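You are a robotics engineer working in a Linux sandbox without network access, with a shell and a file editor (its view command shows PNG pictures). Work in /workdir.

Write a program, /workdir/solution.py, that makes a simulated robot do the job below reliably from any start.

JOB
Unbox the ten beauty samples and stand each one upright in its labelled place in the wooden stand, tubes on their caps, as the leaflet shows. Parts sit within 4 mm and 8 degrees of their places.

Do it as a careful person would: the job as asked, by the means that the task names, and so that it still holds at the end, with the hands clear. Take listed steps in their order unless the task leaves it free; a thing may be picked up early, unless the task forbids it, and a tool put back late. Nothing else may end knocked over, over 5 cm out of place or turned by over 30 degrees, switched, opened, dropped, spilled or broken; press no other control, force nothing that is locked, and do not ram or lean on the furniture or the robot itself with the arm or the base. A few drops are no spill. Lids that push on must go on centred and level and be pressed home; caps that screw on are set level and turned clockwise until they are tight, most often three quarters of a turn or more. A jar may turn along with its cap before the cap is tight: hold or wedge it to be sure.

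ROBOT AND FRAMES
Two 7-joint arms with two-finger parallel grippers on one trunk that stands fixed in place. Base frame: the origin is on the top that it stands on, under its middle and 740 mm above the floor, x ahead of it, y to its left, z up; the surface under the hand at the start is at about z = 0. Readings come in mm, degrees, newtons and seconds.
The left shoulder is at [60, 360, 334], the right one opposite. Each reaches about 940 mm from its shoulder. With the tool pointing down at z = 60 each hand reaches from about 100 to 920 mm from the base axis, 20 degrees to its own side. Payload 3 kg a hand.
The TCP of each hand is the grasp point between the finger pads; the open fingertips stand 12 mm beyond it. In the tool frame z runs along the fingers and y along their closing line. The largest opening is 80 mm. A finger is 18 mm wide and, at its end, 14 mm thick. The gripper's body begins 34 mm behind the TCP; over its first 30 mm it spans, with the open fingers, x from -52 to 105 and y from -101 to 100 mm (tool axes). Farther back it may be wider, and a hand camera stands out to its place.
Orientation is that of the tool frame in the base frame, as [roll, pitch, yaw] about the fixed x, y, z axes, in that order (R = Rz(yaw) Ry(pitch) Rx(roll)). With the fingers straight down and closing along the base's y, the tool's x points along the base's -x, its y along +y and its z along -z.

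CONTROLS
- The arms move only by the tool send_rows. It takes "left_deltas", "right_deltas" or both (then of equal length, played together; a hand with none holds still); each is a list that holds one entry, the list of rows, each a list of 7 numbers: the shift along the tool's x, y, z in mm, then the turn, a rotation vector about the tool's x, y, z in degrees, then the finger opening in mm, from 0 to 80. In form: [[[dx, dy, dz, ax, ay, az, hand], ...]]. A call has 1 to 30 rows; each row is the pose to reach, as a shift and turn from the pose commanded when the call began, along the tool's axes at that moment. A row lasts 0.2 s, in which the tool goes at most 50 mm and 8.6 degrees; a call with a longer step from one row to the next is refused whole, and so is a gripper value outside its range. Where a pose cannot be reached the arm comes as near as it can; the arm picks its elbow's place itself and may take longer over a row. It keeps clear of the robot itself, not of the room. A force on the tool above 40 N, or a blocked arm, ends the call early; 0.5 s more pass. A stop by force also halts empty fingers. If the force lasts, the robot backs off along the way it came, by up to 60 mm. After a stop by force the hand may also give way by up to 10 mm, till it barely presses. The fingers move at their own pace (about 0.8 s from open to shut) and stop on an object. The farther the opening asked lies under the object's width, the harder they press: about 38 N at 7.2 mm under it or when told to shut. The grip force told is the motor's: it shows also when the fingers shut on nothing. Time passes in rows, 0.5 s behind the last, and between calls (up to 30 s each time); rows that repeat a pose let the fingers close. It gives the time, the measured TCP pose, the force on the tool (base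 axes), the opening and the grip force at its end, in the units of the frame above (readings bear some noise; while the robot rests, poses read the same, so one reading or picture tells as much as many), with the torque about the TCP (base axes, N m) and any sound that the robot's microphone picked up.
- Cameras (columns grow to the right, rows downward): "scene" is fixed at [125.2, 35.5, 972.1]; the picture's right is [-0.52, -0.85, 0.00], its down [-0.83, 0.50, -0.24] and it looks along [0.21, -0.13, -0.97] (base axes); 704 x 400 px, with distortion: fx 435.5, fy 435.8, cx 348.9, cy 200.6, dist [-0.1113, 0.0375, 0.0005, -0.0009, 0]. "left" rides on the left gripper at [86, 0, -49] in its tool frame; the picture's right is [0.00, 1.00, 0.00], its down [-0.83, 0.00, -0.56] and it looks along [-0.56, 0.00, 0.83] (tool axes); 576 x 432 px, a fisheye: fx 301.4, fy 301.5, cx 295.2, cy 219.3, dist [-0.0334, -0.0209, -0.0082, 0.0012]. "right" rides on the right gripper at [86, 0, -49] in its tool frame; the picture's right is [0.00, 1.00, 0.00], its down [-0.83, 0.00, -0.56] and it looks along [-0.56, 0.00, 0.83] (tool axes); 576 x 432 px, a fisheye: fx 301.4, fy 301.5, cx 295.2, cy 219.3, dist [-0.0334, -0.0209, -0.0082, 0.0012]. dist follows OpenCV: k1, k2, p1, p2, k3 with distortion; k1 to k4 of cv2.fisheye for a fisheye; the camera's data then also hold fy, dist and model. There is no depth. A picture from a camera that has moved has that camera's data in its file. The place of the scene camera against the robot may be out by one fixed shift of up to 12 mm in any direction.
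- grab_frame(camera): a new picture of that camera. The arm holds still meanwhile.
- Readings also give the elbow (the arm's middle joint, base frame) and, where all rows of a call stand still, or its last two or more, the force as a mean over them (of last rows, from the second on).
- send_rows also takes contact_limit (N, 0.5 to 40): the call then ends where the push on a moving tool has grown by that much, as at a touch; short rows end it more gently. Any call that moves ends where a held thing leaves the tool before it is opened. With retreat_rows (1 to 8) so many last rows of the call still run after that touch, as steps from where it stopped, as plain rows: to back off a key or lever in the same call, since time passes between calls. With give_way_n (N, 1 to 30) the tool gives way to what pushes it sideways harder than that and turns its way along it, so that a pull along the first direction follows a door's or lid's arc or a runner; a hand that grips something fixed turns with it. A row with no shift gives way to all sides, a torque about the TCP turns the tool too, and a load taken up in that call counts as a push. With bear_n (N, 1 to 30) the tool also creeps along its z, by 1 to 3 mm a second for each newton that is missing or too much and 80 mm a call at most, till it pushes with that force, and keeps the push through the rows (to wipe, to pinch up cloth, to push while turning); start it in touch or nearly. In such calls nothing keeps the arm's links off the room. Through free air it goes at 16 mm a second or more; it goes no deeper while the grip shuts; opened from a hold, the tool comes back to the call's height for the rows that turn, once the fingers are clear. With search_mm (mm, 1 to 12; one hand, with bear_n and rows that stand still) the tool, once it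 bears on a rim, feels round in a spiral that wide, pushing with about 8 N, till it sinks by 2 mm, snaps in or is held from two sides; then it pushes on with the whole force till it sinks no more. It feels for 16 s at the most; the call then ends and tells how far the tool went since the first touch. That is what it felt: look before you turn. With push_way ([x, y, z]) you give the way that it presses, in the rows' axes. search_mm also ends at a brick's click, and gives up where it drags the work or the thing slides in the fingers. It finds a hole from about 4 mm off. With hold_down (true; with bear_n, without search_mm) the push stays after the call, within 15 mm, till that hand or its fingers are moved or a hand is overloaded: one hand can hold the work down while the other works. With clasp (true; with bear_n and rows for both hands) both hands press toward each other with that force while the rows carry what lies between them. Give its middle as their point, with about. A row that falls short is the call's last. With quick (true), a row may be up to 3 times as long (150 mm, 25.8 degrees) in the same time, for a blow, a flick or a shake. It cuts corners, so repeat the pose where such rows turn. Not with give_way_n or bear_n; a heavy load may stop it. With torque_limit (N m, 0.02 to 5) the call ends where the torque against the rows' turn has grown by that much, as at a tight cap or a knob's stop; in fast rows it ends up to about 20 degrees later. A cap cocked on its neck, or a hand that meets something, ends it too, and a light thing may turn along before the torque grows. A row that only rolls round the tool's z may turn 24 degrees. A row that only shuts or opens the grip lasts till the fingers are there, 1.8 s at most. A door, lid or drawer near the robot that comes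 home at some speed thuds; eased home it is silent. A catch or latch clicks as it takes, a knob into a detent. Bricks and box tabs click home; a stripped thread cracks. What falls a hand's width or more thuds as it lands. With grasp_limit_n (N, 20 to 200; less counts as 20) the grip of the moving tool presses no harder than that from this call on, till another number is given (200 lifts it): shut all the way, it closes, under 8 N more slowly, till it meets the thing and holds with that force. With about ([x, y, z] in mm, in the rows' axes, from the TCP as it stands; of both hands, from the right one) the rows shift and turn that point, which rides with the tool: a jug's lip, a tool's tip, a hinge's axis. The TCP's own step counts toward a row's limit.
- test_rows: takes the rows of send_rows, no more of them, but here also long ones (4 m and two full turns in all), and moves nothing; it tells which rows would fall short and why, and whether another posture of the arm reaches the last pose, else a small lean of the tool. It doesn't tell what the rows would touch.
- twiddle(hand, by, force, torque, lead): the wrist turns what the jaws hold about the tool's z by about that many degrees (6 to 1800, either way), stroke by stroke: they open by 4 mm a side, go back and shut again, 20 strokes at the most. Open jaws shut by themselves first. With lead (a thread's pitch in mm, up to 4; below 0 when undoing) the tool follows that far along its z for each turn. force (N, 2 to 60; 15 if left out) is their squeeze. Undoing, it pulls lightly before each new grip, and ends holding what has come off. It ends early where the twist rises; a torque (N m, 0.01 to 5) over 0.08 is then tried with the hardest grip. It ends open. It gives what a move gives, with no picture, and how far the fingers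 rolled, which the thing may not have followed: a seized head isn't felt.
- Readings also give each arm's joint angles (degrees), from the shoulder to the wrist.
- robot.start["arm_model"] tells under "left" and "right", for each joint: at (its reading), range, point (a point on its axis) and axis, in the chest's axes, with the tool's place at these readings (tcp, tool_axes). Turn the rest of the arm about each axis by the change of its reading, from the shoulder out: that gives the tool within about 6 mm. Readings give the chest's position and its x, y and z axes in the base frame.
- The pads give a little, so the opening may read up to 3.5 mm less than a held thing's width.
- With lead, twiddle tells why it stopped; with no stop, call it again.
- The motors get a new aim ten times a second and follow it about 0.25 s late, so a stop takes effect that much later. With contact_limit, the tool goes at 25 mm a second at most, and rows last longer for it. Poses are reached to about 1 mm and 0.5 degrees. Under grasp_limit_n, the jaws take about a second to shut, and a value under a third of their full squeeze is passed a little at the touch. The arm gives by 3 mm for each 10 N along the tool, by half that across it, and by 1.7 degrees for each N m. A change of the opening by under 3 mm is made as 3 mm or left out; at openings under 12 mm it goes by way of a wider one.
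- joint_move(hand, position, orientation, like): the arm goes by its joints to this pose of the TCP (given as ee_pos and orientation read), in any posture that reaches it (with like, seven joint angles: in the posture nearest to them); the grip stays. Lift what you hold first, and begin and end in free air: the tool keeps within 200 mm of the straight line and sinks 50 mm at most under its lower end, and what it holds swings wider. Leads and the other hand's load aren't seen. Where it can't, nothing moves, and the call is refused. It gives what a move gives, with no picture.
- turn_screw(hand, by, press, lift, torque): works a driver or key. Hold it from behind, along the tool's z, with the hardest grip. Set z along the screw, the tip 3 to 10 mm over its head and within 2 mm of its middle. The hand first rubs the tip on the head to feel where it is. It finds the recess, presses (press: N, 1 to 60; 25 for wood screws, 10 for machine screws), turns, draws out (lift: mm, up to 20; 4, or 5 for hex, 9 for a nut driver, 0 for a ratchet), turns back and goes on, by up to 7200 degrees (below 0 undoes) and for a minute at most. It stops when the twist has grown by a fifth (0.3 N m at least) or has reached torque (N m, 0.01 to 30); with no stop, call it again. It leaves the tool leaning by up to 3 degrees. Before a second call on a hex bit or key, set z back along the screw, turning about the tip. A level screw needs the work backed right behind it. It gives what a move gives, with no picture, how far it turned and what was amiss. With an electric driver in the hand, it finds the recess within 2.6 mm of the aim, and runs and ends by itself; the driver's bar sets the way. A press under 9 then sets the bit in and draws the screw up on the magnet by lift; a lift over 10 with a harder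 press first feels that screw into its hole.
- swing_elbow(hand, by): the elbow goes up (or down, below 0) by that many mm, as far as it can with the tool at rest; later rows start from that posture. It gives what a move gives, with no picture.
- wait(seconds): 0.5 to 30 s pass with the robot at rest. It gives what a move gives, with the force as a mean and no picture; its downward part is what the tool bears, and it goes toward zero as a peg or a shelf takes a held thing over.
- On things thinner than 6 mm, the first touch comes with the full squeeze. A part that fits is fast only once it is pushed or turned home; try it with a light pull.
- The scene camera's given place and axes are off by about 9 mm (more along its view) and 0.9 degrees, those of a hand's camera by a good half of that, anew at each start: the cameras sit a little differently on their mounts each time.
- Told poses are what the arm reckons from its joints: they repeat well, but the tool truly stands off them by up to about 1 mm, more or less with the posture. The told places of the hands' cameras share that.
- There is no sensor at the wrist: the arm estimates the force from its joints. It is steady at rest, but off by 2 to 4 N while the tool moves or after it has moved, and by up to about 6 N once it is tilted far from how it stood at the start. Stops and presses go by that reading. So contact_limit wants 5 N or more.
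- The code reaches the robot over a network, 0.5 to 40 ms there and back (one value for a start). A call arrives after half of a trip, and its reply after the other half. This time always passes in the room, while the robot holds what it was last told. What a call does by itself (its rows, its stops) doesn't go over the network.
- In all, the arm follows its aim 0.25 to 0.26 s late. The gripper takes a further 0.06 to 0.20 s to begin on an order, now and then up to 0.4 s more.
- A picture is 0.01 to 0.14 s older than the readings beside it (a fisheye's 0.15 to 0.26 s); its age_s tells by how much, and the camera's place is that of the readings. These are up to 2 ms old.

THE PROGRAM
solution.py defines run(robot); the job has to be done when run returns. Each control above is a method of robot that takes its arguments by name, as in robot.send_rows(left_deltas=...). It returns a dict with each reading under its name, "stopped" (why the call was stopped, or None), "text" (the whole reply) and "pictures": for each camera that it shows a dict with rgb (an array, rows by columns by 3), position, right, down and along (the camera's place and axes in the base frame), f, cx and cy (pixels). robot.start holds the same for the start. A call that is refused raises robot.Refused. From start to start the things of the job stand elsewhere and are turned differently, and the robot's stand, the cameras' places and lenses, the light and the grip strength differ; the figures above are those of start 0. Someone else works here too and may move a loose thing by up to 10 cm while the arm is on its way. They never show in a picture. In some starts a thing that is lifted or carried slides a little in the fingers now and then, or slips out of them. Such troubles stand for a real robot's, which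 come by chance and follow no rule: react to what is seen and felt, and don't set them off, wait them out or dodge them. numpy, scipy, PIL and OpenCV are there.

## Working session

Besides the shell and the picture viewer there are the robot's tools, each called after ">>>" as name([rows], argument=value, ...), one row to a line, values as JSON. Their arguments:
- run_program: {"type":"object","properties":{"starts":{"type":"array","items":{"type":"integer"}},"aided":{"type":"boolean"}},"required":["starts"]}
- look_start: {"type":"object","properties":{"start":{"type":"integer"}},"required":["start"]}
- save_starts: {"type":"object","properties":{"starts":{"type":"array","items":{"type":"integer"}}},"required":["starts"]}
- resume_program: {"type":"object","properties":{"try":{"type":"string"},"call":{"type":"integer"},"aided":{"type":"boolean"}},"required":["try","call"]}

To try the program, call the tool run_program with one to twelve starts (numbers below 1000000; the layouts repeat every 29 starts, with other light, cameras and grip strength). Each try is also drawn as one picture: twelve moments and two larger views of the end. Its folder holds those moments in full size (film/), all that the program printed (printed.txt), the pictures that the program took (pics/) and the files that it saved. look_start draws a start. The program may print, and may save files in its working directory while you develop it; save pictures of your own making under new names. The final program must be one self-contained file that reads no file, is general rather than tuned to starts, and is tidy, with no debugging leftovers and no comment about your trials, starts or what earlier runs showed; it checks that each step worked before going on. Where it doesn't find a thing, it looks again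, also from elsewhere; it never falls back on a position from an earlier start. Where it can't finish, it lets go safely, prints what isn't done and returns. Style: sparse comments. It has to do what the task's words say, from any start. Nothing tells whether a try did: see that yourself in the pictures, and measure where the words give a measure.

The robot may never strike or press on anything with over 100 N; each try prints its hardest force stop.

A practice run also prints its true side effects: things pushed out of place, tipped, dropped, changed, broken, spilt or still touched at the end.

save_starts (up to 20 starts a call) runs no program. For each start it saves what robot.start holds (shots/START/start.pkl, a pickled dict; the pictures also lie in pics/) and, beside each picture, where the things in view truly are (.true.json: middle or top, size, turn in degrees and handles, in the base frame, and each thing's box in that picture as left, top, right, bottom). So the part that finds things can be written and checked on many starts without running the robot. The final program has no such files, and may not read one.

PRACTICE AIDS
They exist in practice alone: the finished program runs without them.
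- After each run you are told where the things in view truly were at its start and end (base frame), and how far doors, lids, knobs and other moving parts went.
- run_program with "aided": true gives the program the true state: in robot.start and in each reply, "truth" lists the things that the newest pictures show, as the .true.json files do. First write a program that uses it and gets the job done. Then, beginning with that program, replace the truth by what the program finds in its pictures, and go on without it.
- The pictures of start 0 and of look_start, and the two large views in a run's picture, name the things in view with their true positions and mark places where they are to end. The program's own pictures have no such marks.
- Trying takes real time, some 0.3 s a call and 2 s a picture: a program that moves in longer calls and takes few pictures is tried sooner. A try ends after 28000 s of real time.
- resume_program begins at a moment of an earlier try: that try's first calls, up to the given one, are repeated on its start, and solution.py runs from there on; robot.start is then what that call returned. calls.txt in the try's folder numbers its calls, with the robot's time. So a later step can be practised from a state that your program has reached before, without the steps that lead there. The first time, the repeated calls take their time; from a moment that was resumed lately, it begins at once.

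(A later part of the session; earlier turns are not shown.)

```bash
cd /workdir; cat src/e_plan.py src/f_moves.py
```

```text
# ---------------------------------------------------------------- planning

# way: the turn of the hand about the sample's axis; pitch: its lean about the fingers' closing line.
Grasp = namedtuple('Grasp', 'way pitch height back aside', defaults=(0, 0))
Reach = namedtuple('Reach', 'arm grasp top other_posture')
Put = namedtuple('Put', 'reach at drop')
Meeting = namedtuple('Meeting', 'giver_posture taker_posture grasp')
SAFE_HEIGHT = TOPMOST + 30
TAKE_PLAY, RELEASE_PLAY = 4.5, 2.0
STANDOFF = 70
TOP_END_COST = 25
BETWEEN_ARMS = (380, 0, 0)
WANTED_GAPS = (22, 22, 42, TOPMOST + 10)


def hold_of(grasp):
    """The tool's pose in the sample's frame."""
    return pose(grasp.height * UP, rot(Z, grasp.way) @ rot(Y, grasp.pitch) @ DOWN) @ pose((grasp.aside, 0, -grasp.back))


def grasp_of(hold):
    way = np.degrees(np.arctan2(-hold[X, Y], hold[Y, Y]))
    lean = rot(Z, -way) @ hold[:3, :3] @ DOWN
    aside, _, ahead = (hold[:3, 3] * (1, 1, 0)) @ hold[:3, :3]
    return Grasp(way, np.degrees(np.arctan2(lean[X, Z], lean[Z, Z])), hold[Z, 3], -ahead, aside)


def turned(grasp, turn):
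    return grasp._replace(way=(grasp.way + turn) % 360)


def sector(arm, grasp):
    return arm, round(grasp.way / 45) % 8, abs(grasp.pitch) > 50


def backed(tool, distance):
    return tool @ pose(-distance * UP)


def width_at_pads(sample, hold):
    points = carry(inverse(hold), sample.skin)
    between = (abs(points[:, X]) < 10) & (points[:, Z] > -9) & (points[:, Z] < FINGERTIP + 1)
    return np.ptp(points[between, Y]) if between.any() else 0.0


def fits_fingers(sample, hold, opening):
    width = width_at_pads(sample, hold)
    return opening > 0.4 and width > 0 and abs(opening + 1.3 - width) < 4.5


@cache
def opening_for(sample, grasp, play):
    """The opening that lets the fingers slide on and off."""
    along = sample.skin[:, Z] - grasp.height
    passed = ((along > -15) | (abs(grasp.pitch) > 130)) & ((along < 15) | (abs(grasp.pitch) < 50))
    width = 2 * abs(sample.skin[passed] @ hold_of(grasp)[:3, Y]).max()
    return float(np.clip(width + 2 * play, 14, 80))


@cache
def palm_clears(sample, grasp):
    palm = carry(hold_of(grasp), grid((-21, 0, 21), (-20, 0, 20), [-34]))
    return min(clearance(palm, 0, placed(pose(), sample.hulls)),
               clearance(sample.corners, 0, placed(hold_of(grasp), PALM[:3]))) > 3


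def crowding(gap):
    return np.inf if gap < 1 else max(0.0, 8 - gap) ** 2 / 3 + 10 / gap ** 2


def by_cost(options, *stages):
    """Yields (cost, option), cheapest first; the stages' costs are worked out only as needed."""
    heap = [(cost, 0, index, option) for index, (cost, option) in enumerate(options)]
    heapq.heapify(heap)
    while heap:
        cost, stage, index, option = heapq.heappop(heap)
        if stage == len(stages):
            yield cost, option
        elif (extra := stages[stage](*option)) < np.inf:
            heapq.heappush(heap, (cost + extra, stage + 1, index, option))


class Planner:
    """Knows what stands where, and finds grasps and ways that touch nothing."""

    def __init__(self, robot):
        self.robot = robot
        self.arms = [Arm(robot, name) for name in ('right', 'left')]
        self.samples = make_samples()
        self.stand = Thing('stand', STAND, marks=[rim(sample.hole) for sample in self.samples])
        self.box, self.leaflet, self.wall = Thing('box', BOX, 180), Thing('leaflet', LEAFLET), Thing('wall', WALL)
        self.unexplored, self.free_spots = [], []
        self.room = ROOM + placed(pose(robot.start['pictures']['scene']['position']), [block(*[(-50, 50)] * 3)])
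        self.random = np.random.default_rng(0)
        self.parked = {arm: self.parking(arm) for arm in self.arms}

    def other(self, arm):
        return self.arms[arm is self.arms[0]]

    def holding(self, sample):
        return next((arm for arm in self.arms if arm.held is sample), None)

    def supports(self):
        return self.room + self.unexplored + self.stand.solids() + self.box.solids()

    def neighbours(self, but=None):
        skipped = [but] + [arm.held for arm in self.arms]
        return [solid for thing in [self.leaflet, self.wall] + self.samples if thing not in skipped for solid in thing.solids()]

    def obstacles(self, but=None):
        return self.supports() + self.neighbours(but)

    def parking(self, arm):
        """Postures in which the arm keeps out of the other's way."""
        postures = [np.array([-bearing, *rest], float)
                    for rest in ((-20, 0, 135, 0, 65, -45), (-46, 0, 120, 0, 68, -45)) for bearing in (55, 30, 0)]
        gaps = [min(clearance(*arm.balls(joints, 80), self.room), clearance(arm.links(joints)[8:], LINK_RADII[8:], self.room))
                for joints in postures]
        return [joints for joints, gap in zip(postures, gaps) if gap > max(gaps) - 10]

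    def gap_between(self, arm, joints, other_joints, load=None, hands=True):
        other = self.other(arm)
        links, other_links = arm.links(joints), other.links(other_joints)
        gap = (gaps_to_links(links, other_links) - LINK_RADII).min()
        if gap > 300:
            return gap
        points, radii = arm.balls(joints, arm.asked, load)
        other_hand = hand_solids(other.tool_at(other_joints), other.asked)
        gap = min(gap, gaps_to_links(points[::3], other_links).min(), clearance(links, LINK_RADII, other_hand, 80))
        if hands and other.held:
            other_hand += placed(other.tool_at(other_joints) @ inverse(other.hold), other.held.hulls)
        return min(gap, clearance(points[::2], radii[::2], other_hand, 80)) if hands else gap

    def gap_of_links(self, arm, joints, obstacles, load=None):
        links = arm.links(joints)
        return min(clearance(links[8:], LINK_RADII[8:], obstacles),
                   (gaps_to_links(links[-4:], links[:11]) - LINK_RADII[-4:]).min(),
                   gaps_to_links(arm.balls(joints, 80, load)[0][::3], links[:12]).min())

    def gaps_all_round(self, arm, joints, obstacles):
        """The room left round the hand, round the links, toward the other arm and above the table."""
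        points, radii = arm.balls(joints, arm.asked, arm.load())
        return np.array([clearance(points[::2], radii[::2], obstacles), self.gap_of_links(arm, joints, obstacles, arm.load()),
                         self.gap_between(arm, joints, self.other(arm).joints, arm.load()), points[:, Z].min()])

    def route(self, arm, goal, direct=True):
        """Postures that lead to the goal by straight, free lines in joint space."""
        start, obstacles = arm.joints, self.obstacles()
        at_start, at_goal = (self.gaps_all_round(arm, end, obstacles) for end in (start, goal))
        needed = np.min([WANTED_GAPS, at_start - 3, at_goal - 3], 0)
        if at_goal.min() < 2:
            raise Setback(f'no room for the {arm.name} arm')

        def free(first, second):
            count = int(abs(second - first)[:6].max() / 4 + abs(second - first)[6] / 12) + 3
            return all((self.gaps_all_round(arm, joints, obstacles) >= needed).all()
                       for joints in self.random.permutation(np.linspace(first, second, count)[1:]))

        if direct and free(start, goal):
            return [goal]
        trees = [[start]], [[goal]]
        for count in range(600):
            grown, facing = trees[count % 2], trees[1 - count % 2]
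            via = start + self.random.uniform() * (goal - start) + self.random.normal(0, min(8 + count / 4, 45), 7)
            branch = min(grown, key=lambda path: size(path[-1] - via))
            via = branch[-1] + (via - branch[-1]) * min(1, self.random.uniform(30, 120) / size(via - branch[-1]))
            if arm.margin(via).min() > 8 and abs(via[4]) < 130 and free(branch[-1], via):
                grown.append(branch + [via])
                link = min(facing, key=lambda path: size(path[-1] - via))
                if free(via, link[-1]):
                    path = (branch + [via] + link[::-1])[::-1 if count % 2 else 1]
                    for index in range(len(path) - 2, 0, -1):
                        if len(path) > 3 and free(path[index - 1], path[index + 1]):
                            del path[index]
                    return path[1:]
        raise Setback(f'no free way for the {arm.name} arm')

    def column(self, arm, tool, lowest, obstacles):
        """(cost, top posture, other arm's posture) for the way straight up from a pose, till all is cleared."""
        for extra, rise in ((0, max(SAFE_HEIGHT - lowest, STANDOFF + 10)), (4, STANDOFF + 25)):
            if found := arm.follow([raised(tool, share * rise) for share in (0, 0.33, 0.66, 1)]):
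                break
        else:
            return np.inf, None, None
        strain, postures = found
        best = -np.inf, None
        for aside in self.parked[self.other(arm)]:
            gap = min(self.gap_between(arm, joints, aside) for joints in postures[::3])
            if gap > best[0] + 8:
                best = gap, aside
            if gap >= 60:
                break
        gap = min(best[0], *(self.gap_of_links(arm, joints, obstacles) for joints in postures[::3]))
        return extra + strain + crowding(gap / 3.5) + max(0, 50 - best[0]) / 5, postures[-1], best[1]

    def reaches(self, sample, at, play):
        """Cost functions for holding the sample at a pose: room for the hand, and the arm's posture."""
        supports, neighbours = self.supports(), self.neighbours(sample)
        lowest = carry(at, sample.corners)[:, Z].min()

        @cache
        def room(grasp, drop=0):
            balls = hand_balls(raised(at @ hold_of(grasp), drop), opening_for(sample, grasp, play))
            return crowding(min(clearance(*balls, neighbours, 8), 3 * (clearance(*balls, supports, 4) - 0.7)))

        @cache
        def posture(arm, grasp):
            tool = at @ hold_of(grasp)
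            cost, top, aside = self.column(arm, tool, lowest, supports + neighbours)
            blind = hidden(carry(raised(tool, 35), [CAMERA_PLACE])[0], raised(at, 30)[None, :3, 3], neighbours).any()
            return cost + 4 * blind + 10 * sample.failures[sector(arm, grasp)], top, aside

        return room, posture

    def turns(self, sample):
        """(cost, turn): a sample may stand turned where its shape allows, though label to the front is best."""
        return [(12.0 * (turn != 0), turn) for turn in range(0, 360, max(sample.symmetry, 30))]

    def placings(self, sample, options):
        """Of options (cost, arm, grasp), yields (cost, put) for those that can stand the sample in its place."""
        seat = self.stand.pose @ sample.seat
        room, posture = self.reaches(sample, seat, RELEASE_PLAY)
        options = [(cost + drop / 4, (arm, grasp, drop)) for cost, arm, grasp in options
                   for drop in ((0,) if sample.thin else (0, 4, 8, 11))]
        seen = set()
        for cost, (arm, grasp, drop) in by_cost(options, lambda arm, grasp, drop: room(grasp, drop),
                                                lambda arm, grasp, drop: posture(arm, grasp)[0]):
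            if (arm, grasp) not in seen:
                seen.add((arm, grasp))
                yield cost, Put(Reach(arm, grasp, *posture(arm, grasp)[1:]), seat, drop)

    def top_grasps(self, sample, arms):
        pitches = (0, -10, 10) if sample.thin else range(-72, 73, 12)
        return [(min(abs(pitch) / 8, 6) + (height - sample.heights[0]) / 4, arm, Grasp(way, pitch, height))
                for arm in arms for way in sample.ways for height in sample.heights for pitch in pitches
                if (abs(pitch) < 40 or way % 30 == 0) and palm_clears(sample, Grasp(way, pitch, height))]

    def takings(self, sample, options):
        """Of options (cost, arm, grasp), yields (cost, reach) for those that can take the sample where it is."""
        room, posture = self.reaches(sample, sample.pose, TAKE_PLAY)
        options = [(cost, (arm, grasp)) for cost, arm, grasp in options]
        seen = set()
        for cost, (arm, grasp) in by_cost(options, lambda arm, grasp: room(grasp), lambda arm, grasp: posture(arm, grasp)[0]):
            if (arm, grasp[:3]) not in seen:
                seen.add((arm, grasp[:3]))
                yield cost, Reach(arm, grasp, *posture(arm, grasp)[1:])

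    def plan_direct(self, sample):
        """The reach for a standing sample with which the same hand can put it in its place."""
        best, choice = np.inf, None
        for count, (cost, put) in enumerate(self.placings(sample, self.top_grasps(sample, self.arms))):
            if cost + 1 > best or (count > 40 and choice):
                break
            options = [(extra, put.reach.arm, turned(put.reach.grasp, -turn)) for extra, turn in self.turns(sample)]
            extra, take = next(self.takings(sample, options), (np.inf, None))
            if cost + extra < best:
                best, choice = cost + extra, take
        return choice

    def lying_grasps(self, sample):
        """Grasps from above for a sample that is not upright; best are those that leave its top end to the other hand."""
        heights = [(abs(height - sample.foot_hold) / 4, height) for height in (11, 15, 26, 34)
                   if height < np.clip(0.4 * sample.length, 12, sample.hulls[0].corners[:, Z].max())]
        heights.append((TOP_END_COST, sample.length - 13))
        options = []
        for way, pitch in itertools.product(range(0, 360, 10 if sample.symmetry == 10 else 90), range(-180, 180, 10)):
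            lean = 180 - tilt_of(sample.pose @ hold_of(Grasp(way, pitch, 0)))
            cost = lean / 10 + min(abs(abs(pitch) - 90), 180 - abs(pitch)) / 8 + 6 * (pitch > 0)
            grasps = [(cost + extra + (back / 3.5) ** 2, Grasp(way, pitch, height, back))
                      for extra, height in heights for back in (0, 2, 4, 6, 8, 10, 11) if lean < 45]
            options += [(cost, arm, grasp) for cost, grasp in grasps if palm_clears(sample, grasp) for arm in self.arms]
        return options

    def meeting(self, sample, giver, given, taken):
        """(cost, meeting) for passing the sample from one hand to the other in the air."""
        taker, obstacles = self.other(giver), self.obstacles(sample)
        holds = {giver: hold_of(given), taker: hold_of(taken)}
        options = []
        for x, y, slope, bearing, roll in grid((340, 420, 500), (-70, 0, 70), range(0, 81, 20), range(-50, 51, 25), (-35, 0, 35)):
            turn = rot(Z, taker.side * 90 + bearing) @ rot(Y, 90 - slope) @ rot(Z, roll - given.way)
            at = pose((x, y, 300), turn)
            cost = sum(((180 - tilt_of(at @ hold)) / 70) ** 2 for hold in holds.values())
            options.append((cost + abs(x - 420) / 160 + abs(y) / 140 + abs(bearing) / 100 + abs(roll) / 100, (at, {})))

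        def posture_of(arm):
            def stage(at, postures):
                tool = at @ holds[arm]
                found = arm.follow([tool, backed(tool, STANDOFF)])
                postures[arm] = found and found[1]
                return found[0] if found else np.inf
            return stage

        def room(at, postures):
            gaps = [self.gap_between(giver, postures[giver][0], postures[taker][0], hands=False)]
            for arm in (giver, taker):
                for joints in postures[arm]:
                    gaps += [clearance(*arm.balls(joints, 80), obstacles), self.gap_of_links(arm, joints, obstacles)]
            return crowding(min(gaps) / 5)

        for cost, (at, postures) in by_cost(options, posture_of(giver), posture_of(taker), room):
            return cost, Meeting(postures[giver][0], postures[taker][1], taken)
        return np.inf, None

    def plan_handover(self, sample, givings):
        """(reach, meeting): the best of the givings (cost, reach) after which the other hand can finish."""
        options = []
        for arm in self.arms:
            takes = [(cost, take) for cost, take in givings if take.arm is not arm][:10]
            puts = itertools.islice(self.placings(sample, self.top_grasps(sample, [arm])), 40 * bool(takes))
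            for (put_cost, put), (take_cost, take), (extra, turn) in itertools.product(puts, takes, self.turns(sample)):
                options.append((put_cost + take_cost + extra, (take, turned(put.reach.grasp, -turn))))

        def hands(take, taken):
            giving = hand_solids(hold_of(take.grasp), opening_for(sample, take.grasp, TAKE_PLAY))
            return crowding(clearance(*hand_balls(hold_of(taken), opening_for(sample, taken, TAKE_PLAY)), giving, 12) / 1.5)

        best, choice = np.inf, (None, None)
        for count, (cost, (take, taken)) in enumerate(by_cost(options, hands)):
            if cost + 5 > best or count > (3 if best < np.inf else 15):
                break
            extra, meeting = self.meeting(sample, take.arm, take.grasp, taken)
            if cost + extra < best:
                best, choice = cost + extra, (take, meeting)
        return choice

    def plan_take(self, sample):
        """A reach that leads on to the sample's place, or else any that frees the sample."""
        if tilt_of(sample.pose) < 40:
            options = self.top_grasps(sample, self.arms)
            reach = self.plan_direct(sample)
        else:
            options = self.lying_grasps(sample)
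            reach = self.plan_handover(sample, list(itertools.islice(self.takings(sample, options), 24)))[0]
        reach = reach or next(self.takings(sample, options), (0, None))[1]
        if reach is None:
            sample.forget()
            raise Setback(f'no way to take the {sample.name}')
        return reach

    def plan_put(self, arm):
        grasp = grasp_of(arm.hold)
        options = [(cost, arm, turned(grasp, turn)) for cost, turn in self.turns(arm.held)]
        for _, put in self.placings(arm.held, options):
            return put._replace(at=put.at @ spun(Z, put.reach.grasp.way - grasp.way))

    def plan_meeting(self, arm):
        return self.plan_handover(arm.held, [(0, Reach(arm, grasp_of(arm.hold), None, None))])[1]

    def plan_rest(self, arm):
        """A way to set the held sample down, on the foam if there is room, or else on the table."""
        sample, grasp, neighbours = arm.held, grasp_of(arm.hold), self.neighbours()
        holders = self.stand.solids() + self.box.solids() + self.room[1:]
        spots = [spot for spot in self.free_spots if clearance(np.array([spot + 20 * UP]), 0, holders, 80) > 70]
        spots = [spot for spot in [*carry(self.box.pose, FOAM_SPOTS), *spots]
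                 if clearance(np.array([spot + 20 * UP]), 0, neighbours, 80) > 65]
        options = []
        for rest, (_, turn) in itertools.product(sample.rests, self.turns(sample)):
            rest = pose(sample.middle(rest) * (-1, -1, 0)) @ rest @ spun(Z, turn)
            cost = (180 - tilt_of(rest @ arm.hold)) / 10 + tilt_of(rest) / 30
            options += [(cost + size(spot - BETWEEN_ARMS) / 100, (pose(spot, rot(Z, angle)) @ rest, []))
                        for spot in spots for angle in range(0, 360, 45) if cost < 12]

        def reach(at, found):
            room, posture = self.reaches(sample, at, TAKE_PLAY)
            if room(grasp) == np.inf:
                return np.inf
            cost, *postures = posture(arm, grasp)
            found.append(Reach(arm, grasp, *postures))
            return cost / 10 if cost < 25 else np.inf

        for _, (at, found) in by_cost(options, reach):
            return Put(found[0], at, 0)
        raise Setback(f'no place to set the {sample.name} down')

    def lookouts(self, points, distance, bearings, dip, arms, other_stays=False):
        """Yields the best few (arm, its posture, the other's) for seeing the points from one of the (cost, bearing)."""
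        obstacles, target = self.obstacles(), np.mean(points, 0)
        options = []
        for arm, (cost, bearing), steeper, farther in itertools.product(arms, bearings, (0, -15, 15), (0, 60, 120)):
            turn = rot(Z, bearing) @ rot(Y, dip + steeper - CAMERA_DIP) @ DOWN
            sight = rot(Z, bearing) @ rot(Y, dip + steeper) @ (distance + farther, 0, 0)
            cost += abs(steeper) / 10 + farther / 15 + 5 * bool(arm.held)
            options.append((cost, (arm, pose(target - sight - turn @ CAMERA_PLACE, turn), [])))

        def blocked(arm, tool, _):
            blockers = self.neighbours() + self.other(arm).solids() * other_stays
            return 10 * hidden(carry(tool, [CAMERA_PLACE])[0], points, blockers).mean()

        def posture(arm, tool, found):
            best = arm.follow([tool])
            if not best:
                return np.inf
            joints, other = best[1][0], self.other(arm)
            gap = min(clearance(*arm.balls(joints, 80, arm.load()), obstacles), self.gap_of_links(arm, joints, obstacles))
            asides = [other.joints] + self.parked[other] * (not other_stays)
            asides = [aside for aside in asides if self.gap_between(arm, joints, aside) > 50]
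            found += [joints] + asides[:1]
            return best[0] if gap > 30 and asides else np.inf

        for _, (arm, _, postures) in itertools.islice(by_cost(options, blocked, posture), 5):
            yield arm, *postures

    def side_lookouts(self, holder):
        """Lookouts of the other hand across the plane in which the held sample can slide and swing."""
        sample = holder.held
        closing = np.degrees(np.arctan2(holder.tool[Y, Y], holder.tool[X, Y]))
        bearings = [(abs(abs(swerve) - 30) / 10, closing + side + swerve) for side in (0, 180) for swerve in range(-60, 61, 15)]
        return self.lookouts(carry(sample.pose, sample.skin[::20]), 260, bearings, 35, [self.other(holder)], True)


# ---------------------------------------------------------------- getting about

def hops(arm, start, goal):
    """Splits a line in joint space so that the tool keeps near a straight line in each piece."""
    places = np.array([arm.tool_at(joints)[:3, 3] for joints in np.linspace(start, goal, 9)])
    stray = size(places - np.linspace(places[0], places[-1], 9)).max()
    if stray < 120 and places[:, Z].min() > min(places[0, Z], places[-1, Z]) - 30:
        return [goal]
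    return hops(arm, start, (start + goal) / 2) + hops(arm, (start + goal) / 2, goal)


class Mover(Planner):
    def check_grip(self, arm):
        if sample := arm.held:
            sample.pose = arm.tool @ inverse(arm.hold)
            if arm.opening < 0.4:
                arm.held = None
                sample.forget()
                raise Surprise(f'the {sample.name} left the fingers')

    def travel(self, arm, goal):
        for attempt in range(4):
            if abs(arm.joints - goal).max() < 4 and size(arm.tool[:3, 3] - arm.tool_at(goal)[:3, 3]) < 4:
                return
            path = [arm.joints] + self.route(arm, goal, direct=attempt == 0)
            arrived = all(arm.swing(joints) for pair in zip(path, path[1:]) for joints in hops(arm, *pair))
            self.check_grip(arm)
            if arrived:
                return
        raise Setback(f'the {arm.name} arm did not get there')

    def arrange(self, arm, goal, other_goal):
        """Brings the other arm to its posture and then this one, by way of parking where they cross."""
        other = self.other(arm)
        crossing = int(self.gap_between(other, other_goal, arm.joints, other.load()) < 40)
        for parked_first in ([], [arm], [other, arm])[crossing:]:
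            try:
                for each in parked_first:
                    self.travel(each, self.parked[each][0])
                self.travel(other, other_goal)
                return self.travel(arm, goal)
            except Setback as setback:
                failure = setback
        raise failure

    def go(self, arm, goal, **how):
        reached = arm.glide(goal, **how)
        self.check_grip(arm)
        if not reached:
            raise Setback(f'the {arm.name} hand stopped short')

    def rise(self, arm):
        """Lifts the hand and its load straight up, gently at first, as far toward a safe height as it goes."""
        lowest = arm.balls(arm.joints, arm.opening, arm.load())[0][:, Z].min()
        for rise in np.arange(SAFE_HEIGHT - lowest, 5, -20):
            goal = raised(arm.aim, rise)
            if len(arm.postures(goal)):
                clear = raised(arm.aim, min(rise, 25))
                arm.rows(arm.line(arm.aim, clear, 7) + arm.line(clear, goal, 30))
                break
        self.check_grip(arm)
```

```bash
cd /workdir; cat src/g_watch.py src/h_job.py
```

```text
# ---------------------------------------------------------------- finding and following the things

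# How far a pose may be off: along x, y, z in mm, and round them in degrees.
SETTLED, SHIFTED, TUMBLED = (2, 2, 0.7, 1, 1, 2.5), (8, 8, 0.7, 1, 1, 12), (6, 6, 5, 8, 8, 12)
SEATED = (1.5, 1.5, 1, 2, 2, 4)
HOLDER_SETTLED, HOLDER_SOUGHT = (1.5, 1.5, 0.7, 0.1, 0.1, 0.4), (12, 12, 5, 0.5, 0.5, 4)
HELD, OFFERED, SLID = (1.5, 0.5, 2.5, 1, 2, 1.5), (2, 1, 2, 1, 2.5, 1), (5, 0.7, 6, 1, 8, 1.5)
TOURS = [((380, -330), (380, 330), (380, -80), (380, 100)),
         ((260, -480), (260, 480), (230, -200), (230, 200), (430, -210), (430, 210))]
CELL = 5
TABLE = np.stack(np.meshgrid(np.arange(40.0, 700, CELL), np.arange(-750.0, 751, CELL), 0, indexing='ij'), -1)[:, :, 0]


def levelled(frame):
    return pose(frame[:3, 3] * (1, 1, 0), rot(Z, np.degrees(np.arctan2(frame[Y, X], frame[X, X]))))


def believed(match, edges=0.6):
    return match.seen >= 15 and match.edges > edges and match.edges + match.colour > 1


def belied(match):
    return match.seen >= 50 and match.edges < 0.5 and match.colour < 0.25


def merit(match):
    return (match.edges + 0.5 * match.colour * (1 - match.spill)) * match.seen / (match.seen + 10)


def edge_on(view, sample):
    """Whether a sachet shows too little of itself to be measured."""
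    return sample.thin and abs(unit(sample.middle(sample.pose) - view.camera[:3, 3]) @ sample.pose[:3, X]) < 0.25


def apart(thing, first, second):
    return size(carry(first, thing.corners) - carry(second, thing.corners)).max()


def evidence(views, colour, points, blockers):
    """0 to 1: how well the pictures show that colour at the points."""
    total, count = 0, 0.5
    for view in views:
        pixels = view.project(carry(inverse(view.camera), points))
        seen = view.shows(pixels)
        seen[seen] = ~hidden(view.camera[:3, 3], points[seen], view.blockers + blockers)
        share = view.share(colour) * (1 - view.share('wood') * (colour != 'wood'))
        total, count = total + seen * share[view.index(pixels)], count + seen
    return np.float32(total / count)


def footprint(corners):
    """A filter for maps of the table that answers to a patch of this shape."""
    half = int(abs(corners[:, :2]).max() / CELL) + 4
    inner = np.zeros((2 * half + 1,) * 2, np.float32)
    cv2.fillConvexPoly(inner, cv2.convexHull(np.int32(corners[:, 1::-1] / CELL + half + 0.5)), 1)
    around = cv2.dilate(inner, np.ones((7, 7))) - inner
    return inner / inner.sum() - 0.8 * around / around.sum()


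class Watcher(Mover):
    def __init__(self, robot):
        super().__init__(robot)
        self.surveys = 0
        self.surveyed = self.just_surveyed = False

    def snap(self, arm, opening=None):
        arm.set_fingers(arm.asked if arm.held or opening is None else opening)
        self.check_grip(arm)
        picture = self.robot.grab_frame(camera=arm.name)['pictures'][arm.name]
        loads = [solid for each in self.arms if each.held for solid in each.held.solids()]
        return View(arm, picture, arm.solids()[-2:] + self.other(arm).solids() + loads)

    def look(self, target, distance, bearing, dip=65, arms=None):
        bearings = [(abs(swerve) / 10, bearing + swerve) for swerve in range(-90, 91, 15)]
        for arm, *postures in self.lookouts(np.array([target], float), distance, bearings, dip, arms or self.arms):
            with suppress(Setback):
                self.arrange(arm, *postures)
                return self.snap(arm, 80)
        raise Setback('no place to look from')

    def side_views(self, holder):
        """The other hand's picture of the held sample, if it can take one, tied to this hand by way of the stand."""
        views, aside = [], self.other(holder).joints
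        for arm, joints, _ in self.side_lookouts(holder):
            with suppress(Setback):
                self.travel(arm, joints)
                views.append(self.snap(arm, 80))
                break
        self.travel(self.other(holder), aside)
        self.check_grip(holder)
        for view in views:
            match = self.fit(self.stand, [view], self.stand.pose, (2, 2, 2, 0.2, 0.2, 0.3))
            if match.seen > 150 and believed(match, 0.7):
                view.tool = self.stand.pose @ inverse(match.pose) @ view.tool
        return views

    def overview(self, tour):
        return [self.look((x, y, 0), 380, 0, 70, [self.arms[int(y > 0)]]) for x, y in tour]

    def around(self, place, distance):
        return [self.look(place, distance, bearing) for bearing in (35, -35)]

    def scenery(self, but):
        things = [thing for thing in [self.stand, self.box] + self.samples if thing is not but and not self.holding(thing)]
        return [solid for thing in things for solid in thing.solids()]

    def fit(self, thing, views, guess, spread, pivot=None, rounds=4):
        """Moves the guess along and round the pivot's axes till it matches the pictures."""
        pivot = pose(thing.middle(guess)) if pivot is None else pivot
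        rest, scenery = inverse(pivot) @ guess, self.scenery(thing)

        def sighting(view):
            toward = inverse(view.camera) @ pivot
            return Sighting(view, thing, lambda steps: toward @ from_step(steps) @ rest, scenery)

        fit = Fit([sighting(view) for view in views], spread)
        match = fit.fine(fit.rough(np.zeros(6), rounds=rounds)[1] if rounds else np.zeros(6))
        return match._replace(pose=pivot @ from_step(match.steps) @ rest)

    def table_top(self):
        """A grid of points on the table, the foam and the stand."""
        points = TABLE.copy()
        for frame, hull in self.stand.solids() + self.box.solids()[:1]:
            over = (abs(carry(inverse(frame), TABLE) - hull.middle) < hull.half)[..., :2].all(-1)
            points[over, Z] = hull.corners[:, Z].max()
        return points

    def candidates(self, thing, views, count):
        """Resting poses at which the pictures show the thing's colours."""
        top, blockers = self.table_top(), self.scenery(thing) + self.leaflet.solids()
        colour = next((hull.colour for hull in thing.hulls if hull.colour not in ('white', 'gold')), 'bright')
        corners = np.vstack([hull.corners for hull in thing.hulls if colour in (hull.colour, 'bright')])
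        options = []
        for rest in thing.rests:
            shown = evidence(views, colour, top + carry(rest, corners).mean(0) * UP, blockers)
            turn = thing.symmetry if tilt_of(rest) % 180 < 1 else 360
            for angle in np.arange(0, turn, 10) - turn // 20 * 10:
                turned = spun(Z, angle) @ pose(thing.middle(rest) * (-1, -1, 0)) @ rest
                score = cv2.filter2D(shown, -1, footprint(carry(turned, corners)))
                peaks = (score == cv2.dilate(score, np.ones((9, 9)))) & (score > max(0.5 * score.max(), 0.02))
                options += zip(score[peaks], pose(top[peaks]) @ turned)
        found = []
        for _, at in sorted(options, key=lambda option: -option[0]):
            if all(apart(thing, at, other) > thing.girth / 10 for other in found):
                found.append(at)
            if len(found) == count:
                break
        return found

    def search(self, thing, views, spread):
        return [self.fit(thing, views, guess, spread, rounds=5) for guess in self.candidates(thing, views, 6)]

    def calibrate(self, arm, views):
        """Finds how the camera really sits on the hand, from pictures of the stand."""
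        def sighting(view):
            return Sighting(view, self.stand, lambda steps: inverse(view.camera @ from_step(steps[..., :6]))
                            @ levelled(self.stand.pose) @ from_step(steps[..., 6:]), self.scenery(self.stand))

        fit = Fit([sighting(view) for view in views if view.arm is arm], (4, 4, 6, 0.6, 0.6, 0.6, 5, 5, 0.7, 0.05, 0.05, 1))
        match = fit.fine(fit.rough(np.zeros(12), rounds=6)[1], (5, 4, 3, 2.5, 2))
        if match.edges < 0.7:
            raise Setback(f'the pictures of the {arm.name} camera do not agree')
        arm.mount, arm.calibrated = arm.mount @ from_step(match.steps[:6]), True
        self.stand.pose = levelled(self.stand.pose) @ from_step(match.steps[6:])

    def find_leaflet(self, views):
        """Its plane is the one on which the print of all pictures falls together."""
        sheet = grid([0], range(-450, 451, 4), range(8, 130, 4))
        middle = (self.stand.pose[:3, 3] + self.box.pose[:3, 3]) / 2
        prints = [np.tanh(8 * (cv2.GaussianBlur(view.light, (0, 0), 1.5) - cv2.GaussianBlur(view.light, (0, 0), 5)))
                  for view in views]

        def plane(x, turn):
            return pose((x, middle[Y], 0), rot(Z, turn) @ rot(Y, LEAFLET_LEAN))

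        def agreement(option):
            pixels = [view.project(carry(inverse(view.camera) @ plane(*option), sheet)) for view in views]
            shades = np.array([image[view.index(at)] * view.shows(at) for image, view, at in zip(prints, views, pixels)])
            return (shades.sum(0) ** 2 - (shades ** 2).sum(0)).sum()

        best = max(grid(middle[X] + np.arange(120, 330, 4), range(-12, 13, 3)), key=agreement)
        self.leaflet.pose = plane(*max(best + grid(range(-3, 4), range(-2, 3)), key=agreement))
        self.wall.pose = pose((self.leaflet.pose[X, 3] + 200, 0, 0))

    def expect(self, samples):
        for sample in samples:
            sample.pose = self.stand.pose @ sample.seat if sample.done else self.box.pose @ sample.packed

    def survey(self):
        """Finds the stand, the box, the leaflet and the samples, and calibrates the cameras on the way."""
        resting = [sample for sample in self.samples if not self.holding(sample)]
        for thing in [self.stand, self.box] + resting:
            thing.forget()
        self.unexplored = UNEXPLORED + (FAR_SIDE if self.leaflet.pose is None else [])
        self.surveys += 1
        views = self.overview(TOURS[0] + TOURS[1] * (self.surveys > 1))
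        for holder in (self.stand, self.box):
            match = max(self.search(holder, views, HOLDER_SOUGHT), key=merit, default=None)
            if match is None or match.colour < 0.35:
                raise Surprise(f'the {holder.name} is not in sight')
            holder.pose = levelled(match.pose)
        self.expect(resting)
        for arm in self.arms[::-1]:
            if not arm.calibrated:
                views += [self.look(self.stand.middle(self.stand.pose), 250, -arm.side * bearing, arms=[arm])
                          for bearing in (0, 60, 30)]
                self.calibrate(arm, views)
        views += self.around(self.box.middle(self.box.pose), 290)
        for holder in (self.stand, self.box):
            match = self.fit(holder, views, levelled(holder.pose), (6, 6, 0.7, 0.1, 0.1, 1))
            if not believed(match, 0.5):
                raise Surprise(f'the pictures of the {holder.name} do not agree')
            holder.pose = match.pose
        if self.leaflet.pose is None:
            self.find_leaflet(views)
        self.unexplored = []
        self.expect(resting)
        for sample in resting:
            match = self.fit(sample, views, sample.pose, SETTLED)
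            sample.pose = match.pose if believed(match, 0.65) else None
        for sample in resting:
            if sample.pose is None:
                sample.done = False
                sample.last_pose = self.identify(sample, views)[0].pose
        bare = cv2.erode(cv2.blur(evidence(views, 'white', TABLE, self.scenery(None)), (5, 5)), np.ones((15, 15)))
        self.free_spots = TABLE[::8, ::8][bare[::8, ::8] > 0.4]
        self.surveyed = self.just_surveyed = True

    def identify(self, sample, views):
        """Matches of a sample, best first: where it was, in its place, in its pocket or else anywhere in view."""
        guesses = [(self.box.pose @ sample.packed, SETTLED)] + [(sample.last_pose, TUMBLED)] * (sample.last_pose is not None)
        guesses += [(self.stand.pose @ sample.seat @ spun(Z, turn), (*SEATED[:5], 15)) for turn in range(0, sample.symmetry, 45)]
        matches = [self.fit(sample, views, *guess) for guess in guesses]
        if not believed(max(matches, key=merit), 0.8):
            matches += self.search(sample, views, TUMBLED)
        return sorted(matches, key=merit, reverse=True)

    def clues(self, sample, place):
        """Yields places at which to look closely for a sample: the given one, then any that wider looks suggest."""
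        yield place
        for tour in TOURS:
            views = self.overview(tour)
            for view in views:
                self.review(view)
            tried = []
            for match in self.identify(sample, views):
                place = sample.middle(match.pose)
                if believed(match, 0.45) and len(tried) < 3 and all(size(place - other) > 40 for other in tried):
                    tried.append(place)
                    sample.last_pose = match.pose
                    yield place

    def find(self, sample):
        before = self.box.pose @ sample.packed if sample.last_pose is None else sample.last_pose
        for place in self.clues(sample, np.minimum(sample.middle(before), (np.inf, np.inf, 70))):
            for _ in range(2):
                views = self.around(place, 250)
                for view in views:
                    self.review(view)
                match = self.identify(sample, views)[0]
                if size(sample.middle(match.pose) - place) < 50 and believed(match, 0.7):
                    sample.pose = max(sample.twins(match.pose), key=lambda twin: np.sum(twin[:3, :3] * before[:3, :3]))
                    sample.done = self.seated(sample)
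                    return
                if size(sample.middle(match.pose) - place) < 50 or not believed(match, 0.5):
                    break
                place, sample.last_pose = sample.middle(match.pose), match.pose
        raise Setback(f'the {sample.name} is nowhere to be seen')

    def seated(self, sample):
        off = inverse(self.stand.pose @ sample.seat) @ sample.pose
        at_rim = carry(off, [HOLE_DEPTH * UP])[0] - HOLE_DEPTH * UP
        return size(at_rim[:2]) < 4 and abs(at_rim[Z]) < 4 and tilt_of(off) < 8

    def review(self, view):
        """Makes sure that nothing in the picture has been moved."""
        for holder in () if self.just_surveyed else (self.stand, self.box):
            matches = (self.fit(holder, [view], holder.pose, HOLDER_SETTLED, rounds=rounds) for rounds in (0, 4))
            if all(match.seen > 150 and match.edges < 0.56 for match in matches):
                self.surveyed = False
                raise Surprise(f'the {holder.name} seems to have been moved')
        for sample in self.samples:
            if sample.pose is not None and not sample.done and not self.holding(sample):
                if belied(self.fit(sample, [view], sample.pose, SETTLED, rounds=0)):
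                    sample.forget()
                    raise Surprise(f'the {sample.name} has been moved')

    def sight(self, arm, sample):
        """Measures the sample just under the hand."""
        view, before = self.snap(arm), sample.pose
        self.review(view)
        if edge_on(view, sample):
            return
        match = self.fit(sample, [view], before, SETTLED)
        if not believed(match, 0.75):
            match = max(match, self.fit(sample, [view], before, SHIFTED, rounds=6), key=merit)
        sample.pose = match.pose
        if not believed(match) or apart(sample, match.pose, before) > 7:
            sample.forget()
            raise Surprise(f'the {sample.name} has been moved')

    def measure_hold(self, arm, view, closely=False):
        """Measures how the sample sits in the fingers, in doubt from two sides; tells how far it has slid."""
        sample, own = arm.held, view.arm is arm
        before, spread = sample.pose, HELD if own else OFFERED
        if edge_on(view, sample) and not closely:
            return 0
        match = self.fit(sample, [view], before, spread, arm.tool)
        doubt = closely or not believed(match, 0.75) or abs(match.steps / spread).max() > 2.5
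        if doubt and (more := self.side_views(arm) if own else [self.snap(arm)]):
            guesses = [arm.tool @ pose(slide * UP, rot(Y, swing)) @ inverse(arm.hold)
                       for slide in (0, 10) for swing in (0, -15, 15, -30, 30, -50, 50, -75, 75)]
            matches = [self.fit(sample, [view] + more, guess, SLID, arm.tool) for guess in guesses]
            gripped = [each for each in matches if fits_fingers(sample, inverse(each.pose) @ arm.tool, arm.opening)]
            best = max(gripped or matches, key=lambda each: merit(each) - min(apart(sample, each.pose, before) / 200, 0.05))
            match = self.fit(sample, [view] + more * own, best.pose, spread, arm.tool)
        elif edge_on(view, sample):
            return 0
        if believed(match, 0.55):
            sample.pose, arm.hold = match.pose, inverse(match.pose) @ arm.tool
        return apart(sample, sample.pose, before)

    def measure_stand(self, view):
        match = self.fit(self.stand, [view], levelled(self.stand.pose), HOLDER_SETTLED)
        if believed(match, 0.7):
            for sample in self.samples:
                if sample.done:
                    sample.pose = match.pose @ inverse(self.stand.pose) @ sample.pose
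            self.stand.pose = match.pose

    def inspect(self, sample, views):
        """Checks that a sample stands in its place; if in doubt, it has to be looked for."""
        match = self.fit(sample, views, sample.pose, SEATED)
        expected, sample.pose = sample.pose, match.pose
        sample.done = believed(match, 0.65) and self.seated(sample) and not all(edge_on(view, sample) for view in views)
        sample.pose = expected
        if not sample.done:
            sample.forget()


# ---------------------------------------------------------------- the job

HOVER = 26
NUDGES = [(0, 0), (0, 0), (2, 0), (-2, 0), (0, 2), (0, -2)]


class Job(Watcher):
    @contextmanager
    def trying(self, sample, reach):
        """Brings the arms to a reach, and counts it against that reach if the work there fails."""
        try:
            self.arrange(reach.arm, reach.top, reach.other_posture)
            yield reach.arm
        except Setback:
            sample.failures[sector(reach.arm, reach.grasp)] += 1
            raise

    def close_on(self, arm, sample, grasp):
        """Slides the open fingers over the sample and grips it."""
        hold, opening = hold_of(grasp), arm.asked
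        goal = sample.pose @ hold
        arm.glide(arm.trimmed(goal), pace=5, contact_limit=8)
        if size(arm.tool[:3, 3] - goal[:3, 3]) > 3:
            raise Setback(f'the fingers met something above the {sample.name}')
        arm.grip(gently=sample.soft and opening > 25)
        if not fits_fingers(sample, hold, arm.opening):
            arm.set_fingers(opening)
            raise Setback(f'the fingers missed the {sample.name}')
        arm.held, arm.hold = sample, hold
        self.just_surveyed = False

    def take(self, sample):
        reach = self.plan_take(sample)
        hold = hold_of(reach.grasp)
        with self.trying(sample, reach) as arm:
            self.review(self.snap(arm, opening_for(sample, reach.grasp, TAKE_PLAY)))
            self.go(arm, raised(sample.pose @ hold, STANDOFF))
            self.sight(arm, sample)
            try:
                self.go(arm, raised(sample.pose @ hold, 40))
                self.close_on(arm, sample, reach.grasp)
            except Setback:
                sample.forget()
                raise
            self.rise(arm)
            self.measure_hold(arm, self.snap(arm))

    def hand_over(self, giver, meeting):
        sample, taker = giver.held, self.other(giver)
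        self.arrange(taker, meeting.taker_posture, meeting.giver_posture)
        if self.measure_hold(giver, self.snap(taker, opening_for(sample, meeting.grasp, TAKE_PLAY))) > 8:
            raise Surprise(f'the {sample.name} has slid in the fingers')
        start = taker.aim
        try:
            self.go(taker, backed(sample.pose @ hold_of(meeting.grasp), 45))
            self.close_on(taker, sample, meeting.grasp)
        except Setback:
            sample.failures[sector(taker, meeting.grasp)] += 1
            taker.glide(start, pace=15)
            self.check_grip(giver)
            raise
        giver.held = None
        giver.set_fingers(opening_for(sample, grasp_of(giver.hold), TAKE_PLAY))
        giver.glide(backed(giver.aim, STANDOFF), pace=15)
        self.check_grip(taker)

    def lower(self, arm, goal):
        """Lowers the held sample slowly till it touches."""
        depth, goal = arm.tool[Z, 3] - goal[Z, 3], arm.trimmed(goal)
        steps = [*np.arange(1.5, min(depth, 10), 1.5), *np.arange(12, depth - 1, 3), depth, depth]
        arm.rows([raised(goal, depth - step) for step in steps], contact_limit=6)
        self.check_grip(arm)

    def insert(self, arm, goal, drop):
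        """Tells whether the held sample went into its hole."""
        deep_enough = goal[Z, 3] + max(6.5, drop + 2)
        self.lower(arm, raised(goal, drop - 0.5))
        if arm.tool[Z, 3] > deep_enough and arm.held.tried and not arm.held.thin:
            arm.feel_for_hole()
            self.check_grip(arm)
        return arm.tool[Z, 3] <= deep_enough

    def release(self, arm, at, play):
        sample, arm.held = arm.held, None
        sample.pose = at
        arm.set_fingers(opening_for(sample, grasp_of(arm.hold), play))
        self.rise(arm)

    def align(self, arm, closely=False):
        view = self.snap(arm)
        self.review(view)
        self.measure_stand(view)
        if self.measure_hold(arm, view, closely) > 7:
            raise Surprise(f'the {arm.held.name} has slid in the fingers')

    def put(self, sample, put):
        seat = inverse(self.stand.pose) @ put.at
        with self.trying(sample, put.reach) as arm:
            self.align(arm)
            for nudge in NUDGES:
                self.go(arm, raised(self.stand.pose @ seat @ arm.hold, HOLE_DEPTH + HOVER))
                self.align(arm, sample.thin or sample.tried)
                goal = self.stand.pose @ seat @ arm.hold
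                goal = pose(np.r_[nudge[0] * unit(goal[:2, X]) + nudge[1] * unit(goal[:2, Y]), 0]) @ goal
                self.go(arm, raised(goal, HOLE_DEPTH + 4), pace=5, contact_limit=8)
                if self.insert(arm, goal, put.drop):
                    break
                sample.tried = True
            else:
                sample.failures['put'] += 1
                raise Setback(f'the {sample.name} did not go in')
            self.release(arm, self.stand.pose @ seat, RELEASE_PLAY)
        view = self.snap(arm)
        self.measure_stand(view)
        self.inspect(sample, [view])

    def set_down(self, arm):
        sample, put = arm.held, self.plan_rest(arm)
        self.arrange(arm, put.reach.top, put.reach.other_posture)
        self.measure_hold(arm, self.snap(arm))
        self.go(arm, raised(put.at @ arm.hold, HOVER))
        self.lower(arm, raised(put.at @ arm.hold, -4))
        self.release(arm, put.at, TAKE_PLAY)
        sample.forget()

    def advance(self, sample):
        """Takes the next step that the state of things calls for."""
        arm = self.holding(sample)
        missing = [each for each in self.samples if each.pose is None and each.failures['find'] < 2]
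        if not self.surveyed:
            self.survey()
        elif missing:
            try:
                self.find(missing[0])
            except Setback:
                missing[0].failures['find'] += 1
                raise
        elif sample.pose is None:
            return
        elif arm is None:
            self.take(sample)
        elif not sample.thin and sample.failures.pop('put', 0):
            self.set_down(arm)
        elif put := self.plan_put(arm):
            self.put(sample, put)
        elif meeting := self.plan_meeting(arm):
            self.hand_over(arm, meeting)
        else:
            sample.failures[sector(arm, grasp_of(arm.hold))] += 1
            self.set_down(arm)

    def attempt(self, step, *arguments):
        try:
            step(*arguments)
        except (Setback, Surprise) as trouble:
            print(trouble)
            for arm in self.arms:
                with suppress(Surprise):
                    self.rise(arm)

    def bring(self, sample):
        for _ in range(16):
            if not sample.done:
                self.attempt(self.advance, sample)
        for _ in range(3):
            if arm := self.holding(sample):
                self.attempt(self.set_down, arm)

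    def check_all(self):
        views = [self.look(self.stand.middle(self.stand.pose), 280, bearing, 55) for bearing in (-40, 0, 40)]
        self.measure_stand(views[1])
        for sample in self.samples:
            if sample.done:
                self.inspect(sample, views)

    def run(self):
        for arm in self.arms:
            arm.glide(raised(arm.aim, max(0, 360 - arm.aim[Z, 3])))
        for _ in range(3):
            for sample in self.samples:
                self.bring(sample)
            if self.surveyed:
                self.attempt(self.check_all)
            if all(sample.done for sample in self.samples):
                break
        right, left = self.arms
        self.attempt(self.arrange, right, self.parked[right][0], self.parked[left][0])
        left_over = [sample.name for sample in self.samples if not sample.done]
        print(f'Not in their places: {", ".join(left_over)}.' if left_over else 'All ten samples stand in their places.')


def run(robot):
    Job(robot).run()
```

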